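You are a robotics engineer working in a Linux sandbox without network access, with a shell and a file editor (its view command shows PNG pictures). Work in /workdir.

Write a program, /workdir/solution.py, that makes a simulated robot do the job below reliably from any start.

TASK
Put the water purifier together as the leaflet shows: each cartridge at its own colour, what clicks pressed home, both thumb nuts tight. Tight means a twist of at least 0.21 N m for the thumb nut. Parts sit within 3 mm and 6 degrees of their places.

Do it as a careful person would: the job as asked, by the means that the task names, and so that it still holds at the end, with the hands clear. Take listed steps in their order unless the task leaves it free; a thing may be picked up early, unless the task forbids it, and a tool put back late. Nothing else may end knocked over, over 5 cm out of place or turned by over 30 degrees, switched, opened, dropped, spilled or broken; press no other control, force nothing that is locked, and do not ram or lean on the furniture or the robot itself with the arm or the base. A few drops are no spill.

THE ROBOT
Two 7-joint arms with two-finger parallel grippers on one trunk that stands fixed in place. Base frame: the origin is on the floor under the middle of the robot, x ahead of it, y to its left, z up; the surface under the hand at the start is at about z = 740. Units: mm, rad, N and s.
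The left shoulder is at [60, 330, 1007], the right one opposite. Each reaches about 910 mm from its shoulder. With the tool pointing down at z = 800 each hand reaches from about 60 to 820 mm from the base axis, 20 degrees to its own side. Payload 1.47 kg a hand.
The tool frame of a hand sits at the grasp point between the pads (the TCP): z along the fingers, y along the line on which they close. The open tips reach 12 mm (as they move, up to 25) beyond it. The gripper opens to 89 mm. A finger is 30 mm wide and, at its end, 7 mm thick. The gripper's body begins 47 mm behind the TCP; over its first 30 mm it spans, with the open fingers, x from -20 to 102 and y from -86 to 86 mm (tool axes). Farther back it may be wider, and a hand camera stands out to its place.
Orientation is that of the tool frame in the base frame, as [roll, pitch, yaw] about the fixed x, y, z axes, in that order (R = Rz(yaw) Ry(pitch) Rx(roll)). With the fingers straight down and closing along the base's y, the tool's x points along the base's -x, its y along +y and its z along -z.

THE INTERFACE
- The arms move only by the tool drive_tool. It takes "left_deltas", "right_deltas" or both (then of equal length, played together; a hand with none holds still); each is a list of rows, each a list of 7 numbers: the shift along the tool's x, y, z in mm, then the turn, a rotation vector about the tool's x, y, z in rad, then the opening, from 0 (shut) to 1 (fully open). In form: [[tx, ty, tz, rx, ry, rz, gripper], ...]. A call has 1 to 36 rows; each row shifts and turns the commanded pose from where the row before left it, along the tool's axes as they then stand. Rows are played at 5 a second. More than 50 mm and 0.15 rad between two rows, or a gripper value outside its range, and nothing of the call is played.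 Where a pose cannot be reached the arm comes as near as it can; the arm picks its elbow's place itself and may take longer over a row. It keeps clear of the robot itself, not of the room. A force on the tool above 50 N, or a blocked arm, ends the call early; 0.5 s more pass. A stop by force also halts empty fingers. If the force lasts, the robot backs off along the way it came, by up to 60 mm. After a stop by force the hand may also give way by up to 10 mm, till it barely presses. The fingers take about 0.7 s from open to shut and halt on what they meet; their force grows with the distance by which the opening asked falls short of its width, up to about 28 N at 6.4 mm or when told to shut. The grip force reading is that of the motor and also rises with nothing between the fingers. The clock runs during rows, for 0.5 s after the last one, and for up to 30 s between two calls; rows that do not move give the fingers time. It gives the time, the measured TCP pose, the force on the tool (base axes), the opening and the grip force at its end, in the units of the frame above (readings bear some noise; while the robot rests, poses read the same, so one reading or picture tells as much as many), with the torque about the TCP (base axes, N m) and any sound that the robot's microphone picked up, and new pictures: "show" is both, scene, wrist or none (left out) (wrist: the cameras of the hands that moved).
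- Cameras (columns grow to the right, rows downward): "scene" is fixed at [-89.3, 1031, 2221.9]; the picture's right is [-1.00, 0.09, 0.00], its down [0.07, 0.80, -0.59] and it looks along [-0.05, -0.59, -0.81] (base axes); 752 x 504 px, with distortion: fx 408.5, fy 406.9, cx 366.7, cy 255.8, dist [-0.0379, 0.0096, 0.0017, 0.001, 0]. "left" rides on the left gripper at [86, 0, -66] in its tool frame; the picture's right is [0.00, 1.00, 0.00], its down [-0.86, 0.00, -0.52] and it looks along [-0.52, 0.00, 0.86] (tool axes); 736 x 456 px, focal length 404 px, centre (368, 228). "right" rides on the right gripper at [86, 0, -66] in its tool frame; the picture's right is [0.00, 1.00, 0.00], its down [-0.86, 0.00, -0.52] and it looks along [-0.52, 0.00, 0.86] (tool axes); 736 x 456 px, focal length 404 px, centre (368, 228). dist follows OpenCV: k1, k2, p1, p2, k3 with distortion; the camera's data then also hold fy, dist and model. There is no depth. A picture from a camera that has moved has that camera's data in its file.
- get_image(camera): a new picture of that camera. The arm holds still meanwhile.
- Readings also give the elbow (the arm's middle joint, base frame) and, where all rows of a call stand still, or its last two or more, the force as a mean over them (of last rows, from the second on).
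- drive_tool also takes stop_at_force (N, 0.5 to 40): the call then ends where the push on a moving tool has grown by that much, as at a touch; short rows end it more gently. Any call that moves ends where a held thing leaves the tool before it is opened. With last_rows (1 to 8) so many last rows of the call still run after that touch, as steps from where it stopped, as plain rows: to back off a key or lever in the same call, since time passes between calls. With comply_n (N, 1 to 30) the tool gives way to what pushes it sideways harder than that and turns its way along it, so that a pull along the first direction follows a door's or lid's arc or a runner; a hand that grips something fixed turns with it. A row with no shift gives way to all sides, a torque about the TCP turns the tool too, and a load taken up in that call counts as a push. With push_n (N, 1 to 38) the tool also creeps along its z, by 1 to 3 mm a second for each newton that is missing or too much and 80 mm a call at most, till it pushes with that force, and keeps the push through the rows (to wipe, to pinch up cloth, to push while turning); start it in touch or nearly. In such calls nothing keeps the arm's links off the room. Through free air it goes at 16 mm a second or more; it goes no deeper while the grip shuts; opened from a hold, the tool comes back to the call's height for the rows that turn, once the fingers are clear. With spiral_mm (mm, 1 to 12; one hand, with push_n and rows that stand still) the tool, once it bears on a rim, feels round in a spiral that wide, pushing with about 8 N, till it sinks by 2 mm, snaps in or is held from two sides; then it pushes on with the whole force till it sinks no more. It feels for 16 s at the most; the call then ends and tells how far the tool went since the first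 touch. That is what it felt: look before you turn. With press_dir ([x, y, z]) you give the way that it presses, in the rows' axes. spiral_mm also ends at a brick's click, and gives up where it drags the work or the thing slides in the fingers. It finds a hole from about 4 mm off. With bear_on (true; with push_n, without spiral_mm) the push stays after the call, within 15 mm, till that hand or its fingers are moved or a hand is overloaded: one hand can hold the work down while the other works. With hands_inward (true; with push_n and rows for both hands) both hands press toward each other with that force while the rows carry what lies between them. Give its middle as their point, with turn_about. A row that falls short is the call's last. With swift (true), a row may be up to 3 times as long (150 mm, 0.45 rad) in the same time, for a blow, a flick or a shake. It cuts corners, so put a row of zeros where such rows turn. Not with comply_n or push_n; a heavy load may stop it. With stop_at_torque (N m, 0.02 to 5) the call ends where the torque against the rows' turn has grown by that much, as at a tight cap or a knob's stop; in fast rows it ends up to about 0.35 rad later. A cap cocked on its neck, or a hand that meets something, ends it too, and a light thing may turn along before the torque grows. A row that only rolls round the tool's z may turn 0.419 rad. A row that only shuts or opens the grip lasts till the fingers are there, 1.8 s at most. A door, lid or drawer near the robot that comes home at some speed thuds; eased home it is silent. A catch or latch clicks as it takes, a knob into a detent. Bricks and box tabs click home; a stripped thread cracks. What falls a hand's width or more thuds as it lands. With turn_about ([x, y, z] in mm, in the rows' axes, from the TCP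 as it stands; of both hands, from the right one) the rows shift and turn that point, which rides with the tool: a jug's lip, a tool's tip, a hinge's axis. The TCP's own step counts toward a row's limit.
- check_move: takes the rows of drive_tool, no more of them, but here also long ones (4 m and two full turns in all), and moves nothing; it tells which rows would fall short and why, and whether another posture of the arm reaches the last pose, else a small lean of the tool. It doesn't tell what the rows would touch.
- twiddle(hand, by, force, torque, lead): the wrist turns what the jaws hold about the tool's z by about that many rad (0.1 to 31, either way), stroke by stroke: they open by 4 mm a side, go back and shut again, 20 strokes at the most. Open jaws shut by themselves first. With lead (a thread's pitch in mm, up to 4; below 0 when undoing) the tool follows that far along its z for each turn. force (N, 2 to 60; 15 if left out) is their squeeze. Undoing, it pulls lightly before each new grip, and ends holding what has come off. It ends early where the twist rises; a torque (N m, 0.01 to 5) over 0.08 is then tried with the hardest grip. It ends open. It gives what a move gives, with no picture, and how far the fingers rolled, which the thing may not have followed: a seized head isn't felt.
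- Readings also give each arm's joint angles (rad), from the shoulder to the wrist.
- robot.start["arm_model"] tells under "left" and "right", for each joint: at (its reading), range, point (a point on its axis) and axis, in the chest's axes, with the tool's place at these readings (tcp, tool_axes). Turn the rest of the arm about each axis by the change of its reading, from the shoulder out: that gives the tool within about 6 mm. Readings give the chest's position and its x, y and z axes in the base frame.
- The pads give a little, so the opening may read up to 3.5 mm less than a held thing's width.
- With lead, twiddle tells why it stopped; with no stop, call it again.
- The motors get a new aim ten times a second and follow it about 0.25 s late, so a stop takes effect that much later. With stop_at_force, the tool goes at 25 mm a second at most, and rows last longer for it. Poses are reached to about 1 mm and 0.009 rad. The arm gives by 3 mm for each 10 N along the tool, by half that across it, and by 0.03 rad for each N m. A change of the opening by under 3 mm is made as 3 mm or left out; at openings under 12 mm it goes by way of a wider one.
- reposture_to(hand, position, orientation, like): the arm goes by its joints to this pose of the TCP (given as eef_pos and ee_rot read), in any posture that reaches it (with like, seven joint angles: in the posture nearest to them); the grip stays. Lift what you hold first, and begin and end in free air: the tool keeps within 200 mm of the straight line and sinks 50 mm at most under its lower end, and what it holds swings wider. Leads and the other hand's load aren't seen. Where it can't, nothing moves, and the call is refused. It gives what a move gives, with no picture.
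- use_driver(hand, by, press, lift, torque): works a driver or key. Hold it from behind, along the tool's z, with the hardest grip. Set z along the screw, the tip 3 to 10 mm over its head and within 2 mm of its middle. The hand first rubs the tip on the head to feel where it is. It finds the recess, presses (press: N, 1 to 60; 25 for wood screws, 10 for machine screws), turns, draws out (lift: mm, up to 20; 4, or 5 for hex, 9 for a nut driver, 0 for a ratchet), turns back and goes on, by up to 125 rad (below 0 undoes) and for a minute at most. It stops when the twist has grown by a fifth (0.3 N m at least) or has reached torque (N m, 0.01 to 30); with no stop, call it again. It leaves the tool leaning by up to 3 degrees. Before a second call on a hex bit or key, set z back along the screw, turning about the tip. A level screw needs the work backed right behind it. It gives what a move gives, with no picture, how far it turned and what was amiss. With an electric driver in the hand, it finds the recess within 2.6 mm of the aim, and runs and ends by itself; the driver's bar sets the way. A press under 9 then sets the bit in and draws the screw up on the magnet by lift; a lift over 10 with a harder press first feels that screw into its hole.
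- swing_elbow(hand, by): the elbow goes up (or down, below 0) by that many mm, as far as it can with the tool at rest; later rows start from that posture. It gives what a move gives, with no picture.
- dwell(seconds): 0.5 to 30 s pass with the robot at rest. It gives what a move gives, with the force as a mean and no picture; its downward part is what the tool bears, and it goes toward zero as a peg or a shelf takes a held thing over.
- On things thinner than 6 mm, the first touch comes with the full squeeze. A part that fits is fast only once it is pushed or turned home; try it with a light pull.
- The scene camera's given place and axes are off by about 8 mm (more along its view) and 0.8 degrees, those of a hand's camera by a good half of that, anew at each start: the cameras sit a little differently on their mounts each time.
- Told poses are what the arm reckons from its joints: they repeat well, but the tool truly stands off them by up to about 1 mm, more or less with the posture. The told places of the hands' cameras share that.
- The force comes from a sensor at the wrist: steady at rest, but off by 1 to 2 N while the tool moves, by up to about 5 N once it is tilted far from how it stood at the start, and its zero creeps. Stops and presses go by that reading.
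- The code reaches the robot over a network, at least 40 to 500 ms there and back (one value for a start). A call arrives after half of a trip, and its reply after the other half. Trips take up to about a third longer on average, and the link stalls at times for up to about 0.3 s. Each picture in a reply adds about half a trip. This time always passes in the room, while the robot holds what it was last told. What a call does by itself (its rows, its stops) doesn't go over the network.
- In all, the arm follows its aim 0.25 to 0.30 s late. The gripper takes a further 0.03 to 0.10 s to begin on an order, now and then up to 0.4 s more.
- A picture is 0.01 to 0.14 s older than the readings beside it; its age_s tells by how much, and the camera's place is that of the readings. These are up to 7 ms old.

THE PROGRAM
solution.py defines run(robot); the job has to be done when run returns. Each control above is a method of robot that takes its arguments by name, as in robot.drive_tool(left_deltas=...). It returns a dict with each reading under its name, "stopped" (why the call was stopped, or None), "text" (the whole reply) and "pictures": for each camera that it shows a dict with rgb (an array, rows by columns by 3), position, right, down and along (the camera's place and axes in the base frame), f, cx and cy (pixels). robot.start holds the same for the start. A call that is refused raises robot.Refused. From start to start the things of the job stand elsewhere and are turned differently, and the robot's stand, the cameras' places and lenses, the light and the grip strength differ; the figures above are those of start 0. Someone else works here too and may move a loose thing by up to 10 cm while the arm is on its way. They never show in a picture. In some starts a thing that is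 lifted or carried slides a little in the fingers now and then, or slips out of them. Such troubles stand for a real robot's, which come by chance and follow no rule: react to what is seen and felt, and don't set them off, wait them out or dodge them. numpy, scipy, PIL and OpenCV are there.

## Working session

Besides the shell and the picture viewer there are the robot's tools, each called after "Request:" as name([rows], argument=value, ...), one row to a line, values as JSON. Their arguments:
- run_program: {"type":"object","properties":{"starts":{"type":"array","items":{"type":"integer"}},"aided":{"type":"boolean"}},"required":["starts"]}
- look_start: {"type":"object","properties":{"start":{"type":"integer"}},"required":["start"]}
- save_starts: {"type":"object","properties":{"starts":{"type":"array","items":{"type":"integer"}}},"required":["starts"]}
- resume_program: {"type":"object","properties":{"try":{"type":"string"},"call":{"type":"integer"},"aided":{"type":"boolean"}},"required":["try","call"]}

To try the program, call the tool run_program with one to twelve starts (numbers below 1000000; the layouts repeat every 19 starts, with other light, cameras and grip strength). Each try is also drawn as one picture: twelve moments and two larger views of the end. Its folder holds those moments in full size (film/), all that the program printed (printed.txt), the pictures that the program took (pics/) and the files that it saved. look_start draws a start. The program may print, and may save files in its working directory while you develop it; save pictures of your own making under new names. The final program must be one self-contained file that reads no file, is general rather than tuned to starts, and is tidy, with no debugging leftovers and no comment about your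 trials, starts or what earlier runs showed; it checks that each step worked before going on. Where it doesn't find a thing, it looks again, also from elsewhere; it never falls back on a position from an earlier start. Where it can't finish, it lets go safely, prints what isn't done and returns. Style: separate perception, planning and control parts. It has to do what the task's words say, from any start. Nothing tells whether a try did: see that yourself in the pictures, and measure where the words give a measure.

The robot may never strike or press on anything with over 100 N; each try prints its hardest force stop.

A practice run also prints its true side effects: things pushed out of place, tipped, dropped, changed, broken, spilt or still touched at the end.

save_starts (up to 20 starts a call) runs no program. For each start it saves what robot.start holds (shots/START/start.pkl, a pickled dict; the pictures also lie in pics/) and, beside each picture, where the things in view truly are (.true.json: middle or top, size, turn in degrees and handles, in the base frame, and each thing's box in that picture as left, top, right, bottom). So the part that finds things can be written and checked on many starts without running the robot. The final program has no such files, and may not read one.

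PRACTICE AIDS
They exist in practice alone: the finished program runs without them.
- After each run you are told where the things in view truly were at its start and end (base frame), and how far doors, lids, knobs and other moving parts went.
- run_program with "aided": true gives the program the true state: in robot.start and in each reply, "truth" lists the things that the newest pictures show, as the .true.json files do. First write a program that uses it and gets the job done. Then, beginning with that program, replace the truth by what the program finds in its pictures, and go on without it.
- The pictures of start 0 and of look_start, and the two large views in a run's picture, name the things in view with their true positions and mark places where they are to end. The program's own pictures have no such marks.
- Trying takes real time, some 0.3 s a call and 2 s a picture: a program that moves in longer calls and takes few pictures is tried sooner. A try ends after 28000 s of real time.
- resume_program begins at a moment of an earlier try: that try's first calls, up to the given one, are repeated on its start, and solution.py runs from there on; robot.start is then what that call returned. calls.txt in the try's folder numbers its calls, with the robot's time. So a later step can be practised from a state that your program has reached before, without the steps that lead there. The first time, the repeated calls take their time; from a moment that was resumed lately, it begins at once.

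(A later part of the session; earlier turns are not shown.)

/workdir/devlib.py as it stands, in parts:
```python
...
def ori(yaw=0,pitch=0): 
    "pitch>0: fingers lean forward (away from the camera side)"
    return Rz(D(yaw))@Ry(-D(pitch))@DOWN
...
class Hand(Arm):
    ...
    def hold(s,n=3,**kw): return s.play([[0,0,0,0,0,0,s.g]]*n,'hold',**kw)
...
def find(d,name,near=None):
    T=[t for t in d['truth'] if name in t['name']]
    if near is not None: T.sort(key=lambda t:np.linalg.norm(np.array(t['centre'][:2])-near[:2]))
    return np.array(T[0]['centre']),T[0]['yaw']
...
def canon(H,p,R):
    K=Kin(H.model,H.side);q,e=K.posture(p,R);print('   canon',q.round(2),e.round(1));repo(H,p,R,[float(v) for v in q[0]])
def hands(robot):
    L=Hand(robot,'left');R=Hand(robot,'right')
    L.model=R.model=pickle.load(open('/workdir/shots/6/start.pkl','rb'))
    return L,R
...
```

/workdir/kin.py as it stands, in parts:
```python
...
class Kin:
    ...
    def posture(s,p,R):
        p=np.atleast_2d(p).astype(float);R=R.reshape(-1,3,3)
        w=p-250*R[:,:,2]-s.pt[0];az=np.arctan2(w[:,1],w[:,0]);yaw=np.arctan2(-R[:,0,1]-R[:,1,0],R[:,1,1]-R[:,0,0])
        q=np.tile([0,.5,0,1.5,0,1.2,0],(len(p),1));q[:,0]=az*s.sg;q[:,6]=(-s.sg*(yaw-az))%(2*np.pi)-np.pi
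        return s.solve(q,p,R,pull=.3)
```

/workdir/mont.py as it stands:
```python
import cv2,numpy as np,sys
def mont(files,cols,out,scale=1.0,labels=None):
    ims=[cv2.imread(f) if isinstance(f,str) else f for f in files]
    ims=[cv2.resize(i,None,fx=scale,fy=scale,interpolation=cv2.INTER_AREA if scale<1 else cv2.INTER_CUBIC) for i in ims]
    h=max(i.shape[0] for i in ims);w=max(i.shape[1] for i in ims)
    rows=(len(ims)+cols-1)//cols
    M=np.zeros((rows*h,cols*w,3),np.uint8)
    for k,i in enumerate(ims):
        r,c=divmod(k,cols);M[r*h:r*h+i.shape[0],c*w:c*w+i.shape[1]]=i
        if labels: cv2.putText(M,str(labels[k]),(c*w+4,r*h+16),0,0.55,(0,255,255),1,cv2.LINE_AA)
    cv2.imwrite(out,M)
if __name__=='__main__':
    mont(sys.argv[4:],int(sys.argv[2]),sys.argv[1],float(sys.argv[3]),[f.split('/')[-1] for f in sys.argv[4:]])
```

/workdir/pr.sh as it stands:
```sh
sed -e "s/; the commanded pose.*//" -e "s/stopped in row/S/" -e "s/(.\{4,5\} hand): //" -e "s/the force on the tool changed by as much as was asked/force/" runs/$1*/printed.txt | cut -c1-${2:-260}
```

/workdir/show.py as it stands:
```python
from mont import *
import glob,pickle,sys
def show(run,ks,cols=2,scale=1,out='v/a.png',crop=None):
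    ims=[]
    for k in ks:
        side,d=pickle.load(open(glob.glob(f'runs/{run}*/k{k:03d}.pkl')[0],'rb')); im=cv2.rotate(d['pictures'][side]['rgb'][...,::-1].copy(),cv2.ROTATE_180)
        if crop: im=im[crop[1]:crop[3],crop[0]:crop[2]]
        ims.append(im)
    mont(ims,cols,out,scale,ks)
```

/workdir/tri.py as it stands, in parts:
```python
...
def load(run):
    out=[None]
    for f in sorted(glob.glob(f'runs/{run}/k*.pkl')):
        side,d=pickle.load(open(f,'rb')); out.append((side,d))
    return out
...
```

Request:
resume_program(try="runs/017_start6", call=265, aided=true)

```text
start 6: the program ran to its end; ended at 693 s after 77 calls; force stops 0; side effects: none; picture: runs/018_start6/film.png
truly, at the start (base frame, mm): clamp bar middle [755.0, 65.0, 764.0], turned -90.0 degrees; drip grid middle [524.0, -266.0, 759.0], turned 117.0 degrees; sediment cartridge middle [695.0, 385.0, 799.0], turned -90.0 degrees; carbon cartridge middle [605.0, 300.0, 799.0], turned -90.0 degrees; membrane cartridge middle [605.0, 385.0, 799.0], turned -90.0 degrees; mineral cartridge middle [694.0, 273.0, 772.0], turned -27.0 degrees; link piece middle [772.0, -308.0, 759.0], turned 146.0 degrees; link piece middle [712.0, -210.0, 759.0], turned -12.0 degrees; thumb nut middle [434.0, 231.0, 747.0], turned -161.0 degrees; thumb nut middle [539.0, 335.0, 756.0], turned 46.0 degrees; spout middle [605.0, -250.0, 800.0], turned -90.0 degrees; flow knob middle [666.0, -316.0, 760.0], turned -95.0 degrees; purifier base middle [609.0, 65.0, 823.0], turned -90.0 degrees; brown purifier board middle [655.0, 65.0, 751.0], turned -90.0 degrees
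truly, at the end (base frame, mm): clamp bar middle [644.0, 66.0, 874.0], turned -90.0 degrees; drip grid middle [566.0, 21.0, 771.0], turned -90.0 degrees; sediment cartridge middle [645.0, 155.0, 812.0], turned -90.0 degrees; mineral cartridge middle [645.0, -25.0, 812.0], turned 11.0 degrees; thumb nut middle [645.0, -75.0, 885.0], turned 176.0 degrees; thumb nut middle [645.0, 205.0, 885.0], turned 10.0 degrees; spout middle [565.0, -22.0, 814.0], turned -90.0 degrees; flow knob middle [565.0, 155.0, 778.0], turned -46.0 degrees; blue shorts middle [620.0, 591.0, 777.0], its own corners (two of the hem, then the upper outer ends) [[609.0, 546.0, 745.0], [739.0, 555.0, 745.0], [738.0, 659.0, 750.0], [590.0, 685.0, 746.0]], the middle of its top edge [695.0, 612.0, 745.0], 18% lying open; washing basket middle [640.0, 598.0, 780.0], turned 0.0 degrees
.13, 0.01] w 35.2 0.1 []
   q [0.419, 0.613, -0.014, 1.19, 0.012, 1.339, -1.693]
go[645. -75. 903.] t 625.8 p [644.8, -75.1, 902.4] [3.14, 0.002, 2.096] F [-0.6, 0.5, 0.2] T [-0.06, -0.1, -0.01] w 44.0 0.1 []
grip t 627.0 p [645.2, -74.8, 902.7] [3.136, 0.001, 2.098] F [0.6, 0.7, 0.0] T [-0.06, -0.14, 0.03] w 29.2 27.9 []
[(0.1, 29.2), (0.1, 29.2), (0.18, 29.2), (0.16, 29.2), (0.24, 29.2), (0.29, 29.2), (0.4, 29.2), (0.35, 29.2), (0.41, 29.6)]
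grip t 636.8 p [644.9, -75.0, 902.3] [3.14, 0.005, 1.642] F [-0.4, 0.1, 0.1] T [0.0, -0.07, 0.0] w 45.2 0.1 []
go[644.9 -75.  952.3] t 637.8 p [644.4, -75.2, 952.9] [3.138, 0.004, 1.644] F [-0.4, 0.2, -0.3] T [-0.02, -0.07, 0.01] w 45.2 0.1 []
   TRUE thumb nut [645.0, -74.0, 885.0] 176.0 0
   TRUE purifier base [608.0, 65.0, 823.0] -90.0 0
go[ 400. -350. 1050.] t 641.0 p [400.5, -349.7, 1049.1] [3.141, 0.002, 1.569] F [-0.3, 0.4, -0.1] T [-0.05, -0.06, 0.01] w 45.2 0.2 []
   canon [[ 0.21  0.44 -0.    1.46 -0.    1.24  0.56]] [0.]
reposture_to t 644.4 p [644.9, 204.8, 965.1] [-3.14, -0.002, 0.347] F [-0.2, 0.2, -0.3] T [-0.06, -0.02, 0.0] w 44.8 0.1 []
   q [0.206, 0.443, 0.009, 1.457, -0.005, 1.241, 0.562]
go[645.  205.  906.5] t 645.4 p [645.1, 204.8, 906.9] [-3.14, -0.002, 0.347] F [-0.1, -0.1, 0.4] T [-0.02, -0.02, 0.0] w 44.8 0.0 []
grip t 646.5 p [644.5, 205.8, 905.9] [3.138, 0.002, 0.351] F [-1.2, 2.1, -0.2] T [-0.14, -0.08, 0.02] w 29.2 27.6 []
[(0.06, 29.2), (0.05, 29.2), (0.07, 29.2), (0.07, 29.2), (0.15, 29.2), (0.04, 29.2), (0.21, 29.2), (0.21, 29.2), (0.25, 29.2), (0.3, 29.2), (0.34, 29.2), (0.41, 29.6), (0.35, 29.6), (0.35, 30.0), (0.33, 30.0), (0.19, 30.0), (0.12, 30.0), (0.19, 29.6), (0.14, 29.6), (0.03, 29.2), (0.04, 28.8), (-0.07, 28.4), (-0.04, 28.0), (0.46, 27.6), (0.45, 28.0), (0.48, 28.0), (0.56, 28.0), (0.61, 28.0), (0.52, 28.4), (0.5, 28.8), (0.42, 29.2), (0.4, 29.6), (0.4, 29.6), (0.32, 30.0), (0.28, 30.0), (0.23, 30.0), (0.18, 29.6), (0.1, 29.6), (0.11, 29.2), (0.05, 29.2)]
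grip t 688.5 p [644.8, 205.1, 906.6] [-3.14, 0.0, -1.65] F [-0.4, 0.1, -0.2] T [-0.03, -0.06, 0.0] w 45.2 0.0 []
go[644.8 205.1 956.6] t 689.5 p [644.5, 205.1, 956.6] [-3.14, 0.0, -1.65] F [-0.1, 0.1, -0.6] T [-0.03, -0.02, 0.0] w 45.2 0.0 []
   TRUE thumb nut [645.0, -75.0, 885.0] 176.0 0
   TRUE thumb nut [645.0, 205.0, 885.0] 10.0 0
   TRUE purifier base [609.0, 65.0, 823.0] -90.0 0
go[ 400.  410. 1050.] t 692.5 p [400.7, 408.4, 1049.9] [3.138, -0.002, -1.564] F [-0.1, 0.1, -0.4] T [-0.05, -0.02, -0.01] w 45.2 0.0 []
```

```bash
cd /workdir; bash pr.sh 018 620| grep -v -E "^   (q|canon)|^(right|left|chest)"  | cut -c1-190 | head -26;python -c "
from show import *
show('018',range(1,10),3,.7)"
```

```text
reposture_to t 602.0 p [605.5, -273.8, 959.4] [-3.139, 0.091, 1.569] F [-0.3, 0.4, -0.3] T [-0.05, -0.05, 0.01] w 88.8 0.2 []
go[ 605.  -269.6  899.2] t 603.2 p [604.6, -269.3, 899.1] [3.138, 0.083, 1.569] F [-0.5, 0.3, 0.0] T [-0.02, -0.09, 0.0] w 35.6 0.0 []
go[ 605.  -274.   849.4] t 605.8 p [604.6, -274.3, 848.9] [3.14, 0.091, 1.576] F [-0.7, 0.4, -0.3] T [-0.05, -0.11, 0.02] w 35.6 0.1 []
grip t 607.0 p [604.5, -274.1, 849.9] [3.142, 0.091, 1.578] F [-0.5, 0.3, -0.2] T [-0.04, -0.01, 0.01] w 10.0 27.8 []
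go[ 605.  -270.5  889.2] t 608.4 p [605.4, -270.5, 888.9] [3.142, 0.082, 1.567] F [-0.4, 0.1, -0.9] T [-0.02, -0.07, 0.0] w 10.0 28.3 []
hold t 609.2 p [605.6, -270.7, 888.7] [3.142, 0.082, 1.567] F [-0.4, 0.2, -1.2] T [-0.03, -0.08, 0.0] w 10.0 28.0 []
   TRUE spout [606.0, -245.0, 839.0] -91.0 5
go[ 545.5 -132.   930.6] t 610.6 p [545.4, -133.3, 930.0] [3.14, 0.005, 1.569] F [-0.6, -0.2, -0.9] T [0.02, -0.1, -0.01] w 10.0 27.5 []
go[565.5 -52.  910.6] t 612.4 p [565.3, -51.0, 911.9] [-3.138, 0.0, 1.571] F [-0.6, 0.2, -0.8] T [-0.02, -0.11, -0.01] w 10.0 28.1 []
go[565.5 -52.  882.6] t 614.2 p [565.5, -51.7, 882.9] [-3.142, 0.0, 1.572] F [-0.1, 0.1, -1.0] T [-0.01, -0.02, -0.01] w 10.0 28.1 []
go[565.5 -52.  882.6] t 615.1 p [565.5, -51.8, 882.7] [-3.142, 0.0, 1.572] F [-0.5, 0.0, -1.0] T [0.01, -0.08, 0.0] w 10.0 27.6 []
   TRUE spout [566.0, -22.0, 835.0] -90.0 1
push t 617.2 p [565.5, -51.9, 862.8] [-3.14, 0.0, 1.571] F [-1.1, 0.0, 0.0] T [-0.01, -0.07, 0.0] w 10.0 27.4 ["S 7 force
hold t 618.0 p [565.5, -51.9, 862.8] [-3.14, 0.0, 1.572] F [-1.1, 0.0, 0.1] T [-0.01, -0.08, 0.01] w 10.0 28.3 []
   TRUE spout [566.0, -22.0, 815.0] -90.0 0
push t 619.9 p [565.2, -52.3, 861.1] [-3.14, -0.004, 1.569] F [-5.8, -3.1, 1.8] T [0.07, -0.05, 0.03] w 10.0 27.4 ['heard: snap', "S 7 force
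hold t 620.6 p [565.3, -52.3, 861.1] [-3.14, -0.002, 1.569] F [-6.5, -3.0, 2.6] T [0.0, -0.04, 0.05] w 10.0 28.3 []
   TRUE spout [565.0, -22.0, 814.0] -90.0 0
grip t 622.1 p [565.2, -52.4, 861.0] [-3.141, -0.004, 1.569] F [-0.5, 0.5, 0.0] T [-0.06, -0.08, 0.01] w 35.2 0.1 []
go[565.2 -52.4 931. ] t 623.1 p [566.2, -50.9, 930.6] [-3.141, -0.004, 1.569] F [-0.6, -0.4, -0.5] T [0.06, -0.1, 0.02] w 35.2 0.0 []
   TRUE spout [565.0, -22.0, 814.0] -90.0 0
reposture_to t 624.8 p [645.3, -75.0, 965.8] [-3.14, -0.004, 2.096] F [-0.7, 0.4, 0.2] T [-0.06, -0.13, 0.01] w 35.2 0.1 []
go[645. -75. 903.] t 625.8 p [644.8, -75.1, 902.4] [3.14, 0.002, 2.096] F [-0.6, 0.5, 0.2] T [-0.06, -0.1, -0.01] w 44.0 0.1 []
grip t 627.0 p [645.2, -74.8, 902.7] [3.136, 0.001, 2.098] F [0.6, 0.7, 0.0] T [-0.06, -0.14, 0.03] w 29.2 27.9 []
[(0.1, 29.2), (0.1, 29.2), (0.18, 29.2), (0.16, 29.2), (0.24, 29.2), (0.29, 29.2), (0.4, 29.2), (0.35, 29.2), (0.41, 29.6)]
grip t 636.8 p [644.9, -75.0, 902.3] [3.14, 0.005, 1.642] F [-0.4, 0.1, 0.1] T [0.0, -0.07, 0.0] w 45.2 0.1 []
```

View /workdir/v/a.png

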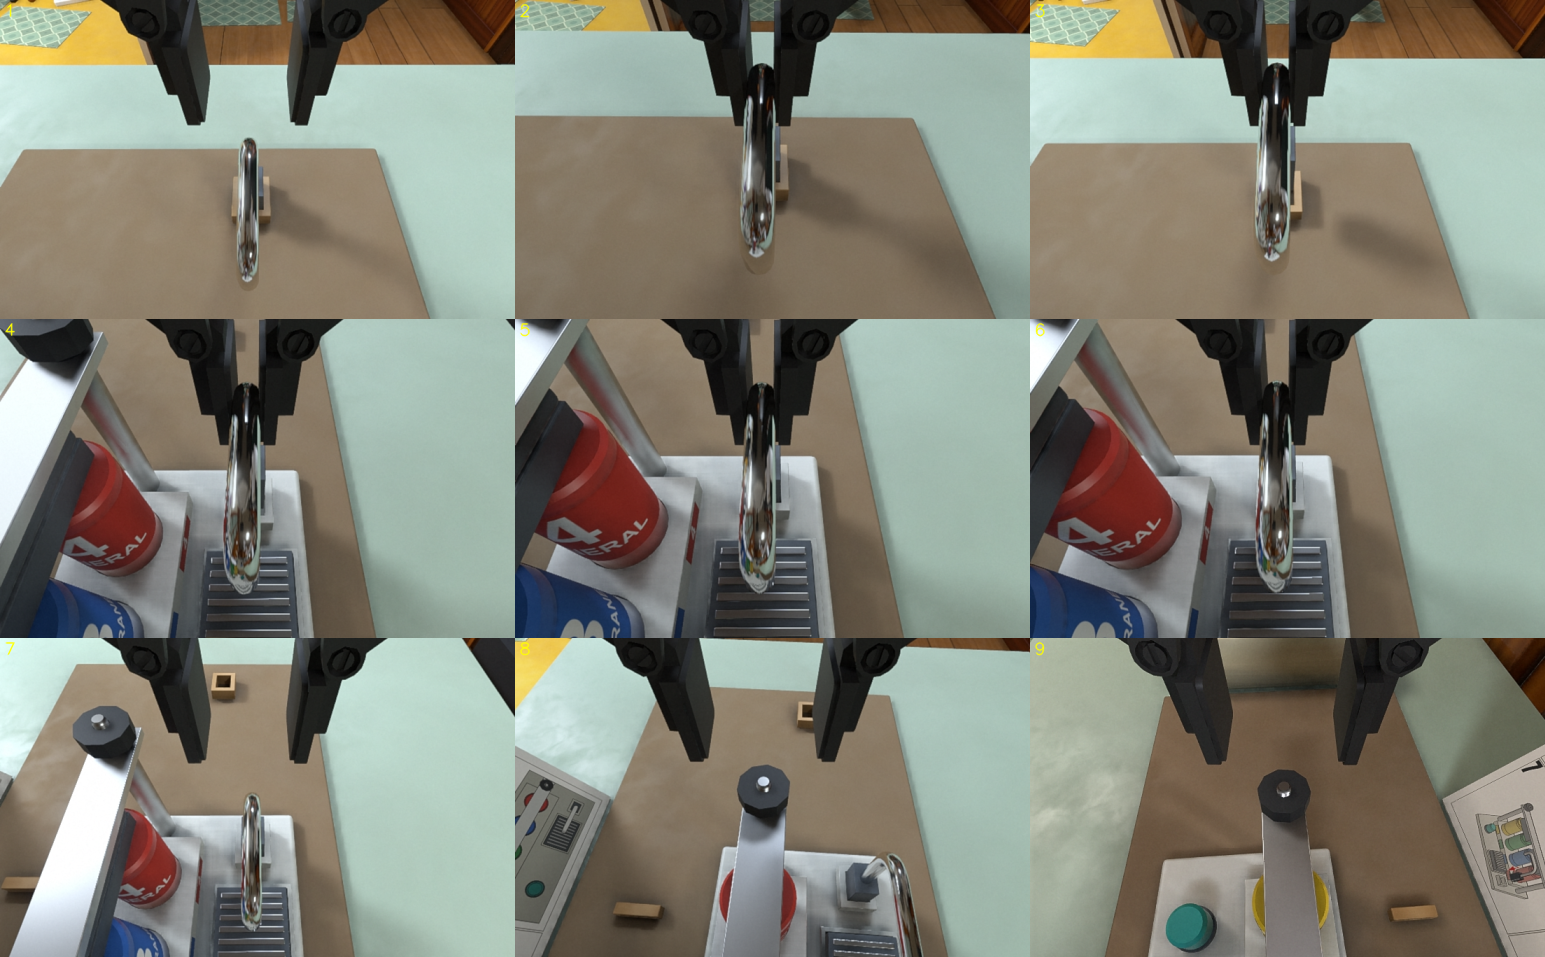

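```bash
cd /workdir && cat > solution.py <<'E'
import sys; sys.path.insert(0,'/workdir')
from devlib import *
VIEWS=[(None,None,0,0,390),(-36,0,-80,-15,300),(-36,30,90,35,300),(40,290,0,-5,360),(-180,250,0,5,360),(-20,330,-70,25,330)]
def pose(b,s,v):
    dx,dy,dyaw,tau,d=v
    t=np.array([630,s*60,749.]) if dx is None else np.array([b[0]+36.5+dx,b[1]+s*dy,749.])
    R=ori(180+s*dyaw,tau-31.2)
    return t-R@np.array([-.518,0,.855])*d-R@np.array([86,0,-66.]),R
def run(robot):
    L,R=hands(robot);L.model=R.model=robot.start
    b,_=find(robot.start,'purifier base')
    canon(R,[280,-450,1080],ori(180,0))
    for H,s in((L,1),(R,-1)):
        for v in VIEWS:
            p,o=pose(b,s,v)
            try: canon(H,p,o)
            except robot.Refused as e: print('REFUSED',v,e);continue
            H.hold(1,show='wrist')
        canon(H,[280,s*450,1080],ori(180,0))
E
python - <<'E'
import os,sys;os.chdir('/workdir');sys.path.insert(0,'.')
from solution import *
np.set_printoptions(precision=2,suppress=True,linewidth=200)
st=pickle.load(open('shots/6/start.pkl','rb'))
for side,s,b in(('left',1,[608,-85]),('right',-1,[658,115]),('left',1,[658,115])):
  K=Kin(st,side)
  for v in VIEWS: p,R=pose(b,s,v);print(side,p.round(),*K.posture(p,R))
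E
```

```text
left [ 591.   60. 1038.] [[ 0.54  0.07 -0.    1.93 -0.42  0.7   0.81]] [0.]
left [593.   3. 931.] [[ 0.38  0.34  0.01  1.89  1.1   0.75 -1.8 ]] [0.]
left [608.  27. 934.] [[0.48 0.54 0.   1.41 0.06 1.17 2.03]] [0.]
left [ 623.  205. 1003.] [[ 0.23 -0.01 -0.    2.2  -0.39  0.36  0.56]] [0.]
left [ 448.  165. 1010.] [[ 0.48 -0.47 -0.    2.51 -0.32  0.71  0.68]] [0.]
left [645. 188. 973.] [[ 0.2   0.4   0.    1.51  0.1   1.17 -1.05]] [0.]
right [ 591.  -60. 1038.] [[ 0.54  0.07 -0.    1.93 -0.42  0.7   0.81]] [0.]
right [643.  27. 931.] [[ 0.39  0.52  0.01  1.64  1.03  0.78 -1.7 ]] [0.]
right [658.   3. 934.] [[0.49 0.82 0.   0.94 0.06 1.35 2.05]] [0.]
right [ 673. -175. 1003.] [[ 0.27  0.17 -0.    1.98 -0.4   0.41  0.59]] [0.]
right [ 498. -135. 1010.] [[ 0.49 -0.26 -0.    2.33 -0.33  0.68  0.7 ]] [0.]
right [ 695. -158.  973.] [[ 0.23  0.64  0.    1.15  0.09  1.3  -1.01]] [0.]
left [ 591.   60. 1038.] [[ 0.54  0.07 -0.    1.93 -0.42  0.7   0.81]] [0.]
left [643. 203. 931.] [[-0.04  0.4   0.01  1.79  0.95  1.07 -1.96]] [0.]
left [658. 227. 934.] [[0.15 0.48 0.   1.49 0.07 1.16 1.69]] [0.]
left [ 673.  405. 1003.] [[-0.13  0.12  0.    2.06  0.22  0.34 -0.31]] [0.]
left [ 498.  365. 1010.] [[-0.09 -0.43  0.    2.5   0.07  0.62 -0.14]] [0.]
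left [695. 388. 973.] [[-0.13  0.58  0.    1.23  0.11  1.31 -1.38]] [0.]
```

```bash
cd /workdir && ls && cat solution.py && cat devlib.py && cat kin.py
```

```text
__pycache__
ba0.py
ba1.npy
ba1.py
ba2.py
devlib.py
kin.py
mont.py
pics
pr.sh
rect.py
runs
shots
show.py
solution.py
start0
tab.py
tri.py
v
import sys; sys.path.insert(0,'/workdir')
from devlib import *
VIEWS=[(None,None,0,0,390),(-36,0,-80,-15,300),(-36,30,90,35,300),(40,290,0,-5,360),(-180,250,0,5,360),(-20,330,-70,25,330)]
def pose(b,s,v):
    dx,dy,dyaw,tau,d=v
    t=np.array([630,s*60,749.]) if dx is None else np.array([b[0]+36.5+dx,b[1]+s*dy,749.])
    R=ori(180+s*dyaw,tau-31.2)
    return t-R@np.array([-.518,0,.855])*d-R@np.array([86,0,-66.]),R
def run(robot):
    L,R=hands(robot);L.model=R.model=robot.start
    b,_=find(robot.start,'purifier base')
    canon(R,[280,-450,1080],ori(180,0))
    for H,s in((L,1),(R,-1)):
        for v in VIEWS:
            p,o=pose(b,s,v)
            try: canon(H,p,o)
            except robot.Refused as e: print('REFUSED',v,e);continue
            H.hold(1,show='wrist')
        canon(H,[280,s*450,1080],ori(180,0))
import numpy as np, time
from scipy.spatial.transform import Rotation as Rot, Slerp
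def rpy(a): return Rot.from_euler('xyz',a).as_matrix()
def Rz(a): return Rot.from_rotvec([0,0,a]).as_matrix()
def Ry(a): return Rot.from_rotvec([0,a,0]).as_matrix()
def Rx(a): return Rot.from_rotvec([a,0,0]).as_matrix()
DOWN=np.diag([-1.,1,-1])
D=np.radians
def ori(yaw=0,pitch=0): 
    "pitch>0: fingers lean forward (away from the camera side)"
    return Rz(D(yaw))@Ry(-D(pitch))@DOWN
import pickle
NK=[0]
def keep(d,side):
    NK[0]+=1
    pickle.dump((side,d),open('k%03d.pkl'%NK[0],'wb'))
class Arm:
    def __init__(s,robot,side):
        s.r=robot;s.side=side;s.last=robot.start;s.g=min(1,robot.start[side+'_gripper_width']/89)
        s.sync()
    def sync(s):
        s.p,s.R=s.pose()
    def pose(s):
        return np.array(s.last[s.side+'_eef_pos'],float),rpy(s.last[s.side+'_ee_rot'])
    def rows(s,p0,R0,p,R,g,step=45,astep=0.14):
        rv=Rot.from_matrix(R0.T@R).as_rotvec()
        n=int(max(1,np.ceil(np.linalg.norm(p-p0)/step),np.ceil(np.linalg.norm(rv)/astep)))
        out=[];Rk=R0
        for k in range(n):
            out.append([*map(float,Rk.T@(p-p0)/n),*map(float,rv/n),float(g)])
            Rk=Rk@Rot.from_rotvec(rv/n).as_matrix()
        return out
    def go(s,p=None,R=None,g=None,step=45,astep=0.14,still=0,**kw):
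        p=s.p if p is None else np.array(p,float);R=s.R if R is None else R
        if g is not None: s.g=g
        rows=s.rows(s.p,s.R,p,R,s.g,step,astep)+[[0,0,0,0,0,0,s.g]]*still
        for i in range(0,len(rows),36):
            k=dict(kw)
            if i+36<len(rows): k.pop('show',None)
            s.last=s.r.drive_tool(**{s.side+'_deltas':rows[i:i+36]},**k)
            if s.last['stopped']: break
        s.p,s.R=p,R
        pm,Rm=s.pose()
        print(s.side,'go',np.round(p,1),'err',np.round(pm-p,1),np.round(Rot.from_matrix(Rm@R.T).as_rotvec(),3),'F',s.last[s.side+'_contact_force'],'w',s.last[s.side+'_gripper_width'],s.last['stopped'],'t',s.last['t'],'q',s.last[s.side+'_joint angles'])
        if s.last['stopped']: print(s.last['text'])
        if s.last['stopped'] or np.linalg.norm(pm-p)>5: s.sync()
        if s.last.get('pictures'): keep(s.last,s.side)
        return s.last
    def cam_at(s,c,R,**kw):
        return s.go(np.array(c)-R@np.array([86,0,-66.]),R,**kw)
    def look(s,target,dist,R,**kw):
        a=R@np.array([-.518,0,.855])
        return s.cam_at(np.array(target)-a*dist,R,show='wrist',**kw)
def truth(d,name):
    return [t for t in d['truth'] if t['name']==name]
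SKIP=('left_','right_','chest','t:','pictures')
def brief(d,side,tag=''):
    extra=[l for l in d['text'].split('\n') if not l.startswith(SKIP) and 'joints allow' not in l]
    print(tag,'t',d['t'],'p',d[side+'_eef_pos'],d[side+'_ee_rot'],'F',d[side+'_contact_force'],'T',d[side+'_wrist_torque'],'w',d[side+'_gripper_width'],d[side+'_grip_force'],extra)
class Hand(Arm):
    def go(s,p=None,R=None,g=None,step=45,astep=0.14,still=0,tag='',**kw):
        s.sync()
        p=s.p if p is None else np.array(p,float);R=s.R if R is None else R
        if g is not None: s.g=g
        rows=s.rows(s.p,s.R,p,R,s.g,step,astep)+[[0,0,0,0,0,0,s.g]]*still
        return s.play(rows,tag or 'go%s'%np.round(p,1),**kw)
    def play(s,rows,tag='',**kw):
        for i in range(0,len(rows),36):
            s.last=s.r.drive_tool(**{s.side+'_deltas':rows[i:i+36]},**kw)
            if s.last['stopped']: break
        s.sync();brief(s.last,s.side,tag)
        if s.last.get('pictures'): keep(s.last,s.side)
        return s.last
    def fine(s,p,R=None,n=2,**kw):
        R=s.R if R is None else R
        for i in range(n): s.go(p,R,still=1,**(kw if i==n-1 else {}))
    def grip(s,w,**kw):
        s.g=w/89;return s.play([[0,0,0,0,0,0,s.g]],'grip',**kw)
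    def up(s,dz,**kw): s.sync();return s.go(s.p+[0,0,dz],**kw)
    def hold(s,n=3,**kw): return s.play([[0,0,0,0,0,0,s.g]]*n,'hold',**kw)
    def call(s,name,**kw):
        s.last=getattr(s.r,name)(**kw);s.sync();brief(s.last,s.side,name);return s.last
def tr(d,*names):
    for t in d.get('truth',[]):
        if any(n in t['name'] for n in names): print('   TRUE',t['name'],t['centre'],t.get('yaw'),t.get('tilt'))
def find(d,name,near=None):
    T=[t for t in d['truth'] if name in t['name']]
    if near is not None: T.sort(key=lambda t:np.linalg.norm(np.array(t['centre'][:2])-near[:2]))
    return np.array(T[0]['centre']),T[0]['yaw']
def repo(H,p,R,like=None):
    kw={} if like is None else dict(like=like)
    H.call('reposture_to',hand=H.side,position=[float(v) for v in p],orientation=[float(v) for v in Rot.from_matrix(R).as_euler('xyz')],**kw);print('   q',H.last[H.side+'_joint angles'])
from kin import Kin
def canon(H,p,R):
    K=Kin(H.model,H.side);q,e=K.posture(p,R);print('   canon',q.round(2),e.round(1));repo(H,p,R,[float(v) for v in q[0]])
def hands(robot):
    L=Hand(robot,'left');R=Hand(robot,'right')
    L.model=R.model=pickle.load(open('/workdir/shots/6/start.pkl','rb'))
    return L,R
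def seat(H,n=25,sp=3):
    d=H.hold(3,push_n=n,spiral_mm=sp)
    if 'snap' not in d['text'] and 'click' not in d['text']: H.hold(10,push_n=n)
def simulate(K,q,poses):
    q=np.array(q,float)[None];p0,R0,_,_=K.fk(q);p0=p0[0];R0=R0[0]
    for p,R in poses:
        rv=Rot.from_matrix(R0.T@R).as_rotvec();worst=0;p=np.array(p,float)
        for u in np.linspace(0,1,20): q,e=K.solve(q,p0+(p-p0)*u,R0@Rot.from_rotvec(rv*u).as_matrix(),4);worst=max(worst,e[0])
        P=K.fk(q)[2][0];print('  sim',p,q[0].round(2),'err',round(worst,1),'elbow',P[3].round(),'j6',P[5].round());p0,R0=p,R
def push(H,depth,f=25,**kw):
    H.sync();d=H.go(H.p+[0,0,-depth],step=4,stop_at_force=f,tag='push',**kw);return d
def low(o,z,xy,t=24.7):
    "TCP such that the lowest pad corner is at z and the pad's tip region is over xy"
    s=abs(o[2,0]);c=-o[2,2];h=t*c+15.5*s
    g=(t-8)*o[:,2]-np.sign(o[2,0])*o[:,0]*min(8,20*s)
    return np.array([xy[0]-g[0],xy[1]-g[1],z+h])
import numpy as np
from scipy.spatial.transform import Rotation as Rot
def skew(a): return np.array([[0,-a[2],a[1]],[a[2],0,-a[0]],[-a[1],a[0],0.]])
class Kin:
    def __init__(s,start,side):
        m=start['arm_model'][side];C=np.array(start['chest axes']).T;c=np.array(start['chest position'])
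        s.at=np.array(m['at']);s.lo,s.hi=np.array(m['range']).T
        s.pt=np.array(m['point'])@C.T+c;a=np.array(m['axis'])@C.T;s.ax=a/np.linalg.norm(a,axis=1)[:,None]
        s.tcp=C@m['tcp']+c;s.R0=Rot.from_matrix(C@np.array(m['tool_axes']).T).as_matrix()
        s.K=np.array([skew(a) for a in s.ax]);s.sg=np.sign(s.ax[0,2])
    def fk(s,q):
        n=len(q);R=np.tile(np.eye(3),(n,1,1));t=np.zeros((n,3));P=np.empty((n,7,3));A=P.copy()
        for j in range(7):
            P[:,j]=R@s.pt[j]+t;A[:,j]=R@s.ax[j];d=(q[:,j]-s.at[j])[:,None,None]
            R=R@(np.eye(3)+np.sin(d)*s.K[j]+(1-np.cos(d))*(s.K[j]@s.K[j]));t=P[:,j]-R@s.pt[j]
        return R@s.tcp+t,R@s.R0,P,A
    def solve(s,q,p,R,n=30,pull=0.,W=np.ones(7)):
        q=q.copy()
        for i in range(n):
            pc,Rc,P,A=s.fk(q)
            e=np.c_[(p-pc)/300,Rot.from_matrix(R@Rc.transpose(0,2,1)).as_rotvec()]
            J=np.concatenate([np.cross(A,pc[:,None]-P)/300,A],2).transpose(0,2,1)
            z=np.zeros_like(q);z[:,2]=-pull*q[:,2]*(i<n-4)
            Jw=J*W
            d=z+(Jw.transpose(0,2,1)@np.linalg.solve(Jw@J.transpose(0,2,1)+1e-3*np.eye(6),e[...,None]-J@z[...,None]))[...,0]
            d*=np.minimum(1,.4/(abs(d).max(1)+1e-9))[:,None]
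            q=np.clip(q+d,s.lo+.03,s.hi-.03)
        return q,np.linalg.norm(e,axis=1)*300
    def posture(s,p,R):
        p=np.atleast_2d(p).astype(float);R=R.reshape(-1,3,3)
        w=p-250*R[:,:,2]-s.pt[0];az=np.arctan2(w[:,1],w[:,0]);yaw=np.arctan2(-R[:,0,1]-R[:,1,0],R[:,1,1]-R[:,0,0])
        q=np.tile([0,.5,0,1.5,0,1.2,0],(len(p),1));q[:,0]=az*s.sg;q[:,6]=(-s.sg*(yaw-az))%(2*np.pi)-np.pi
        return s.solve(q,p,R,pull=.3)
```

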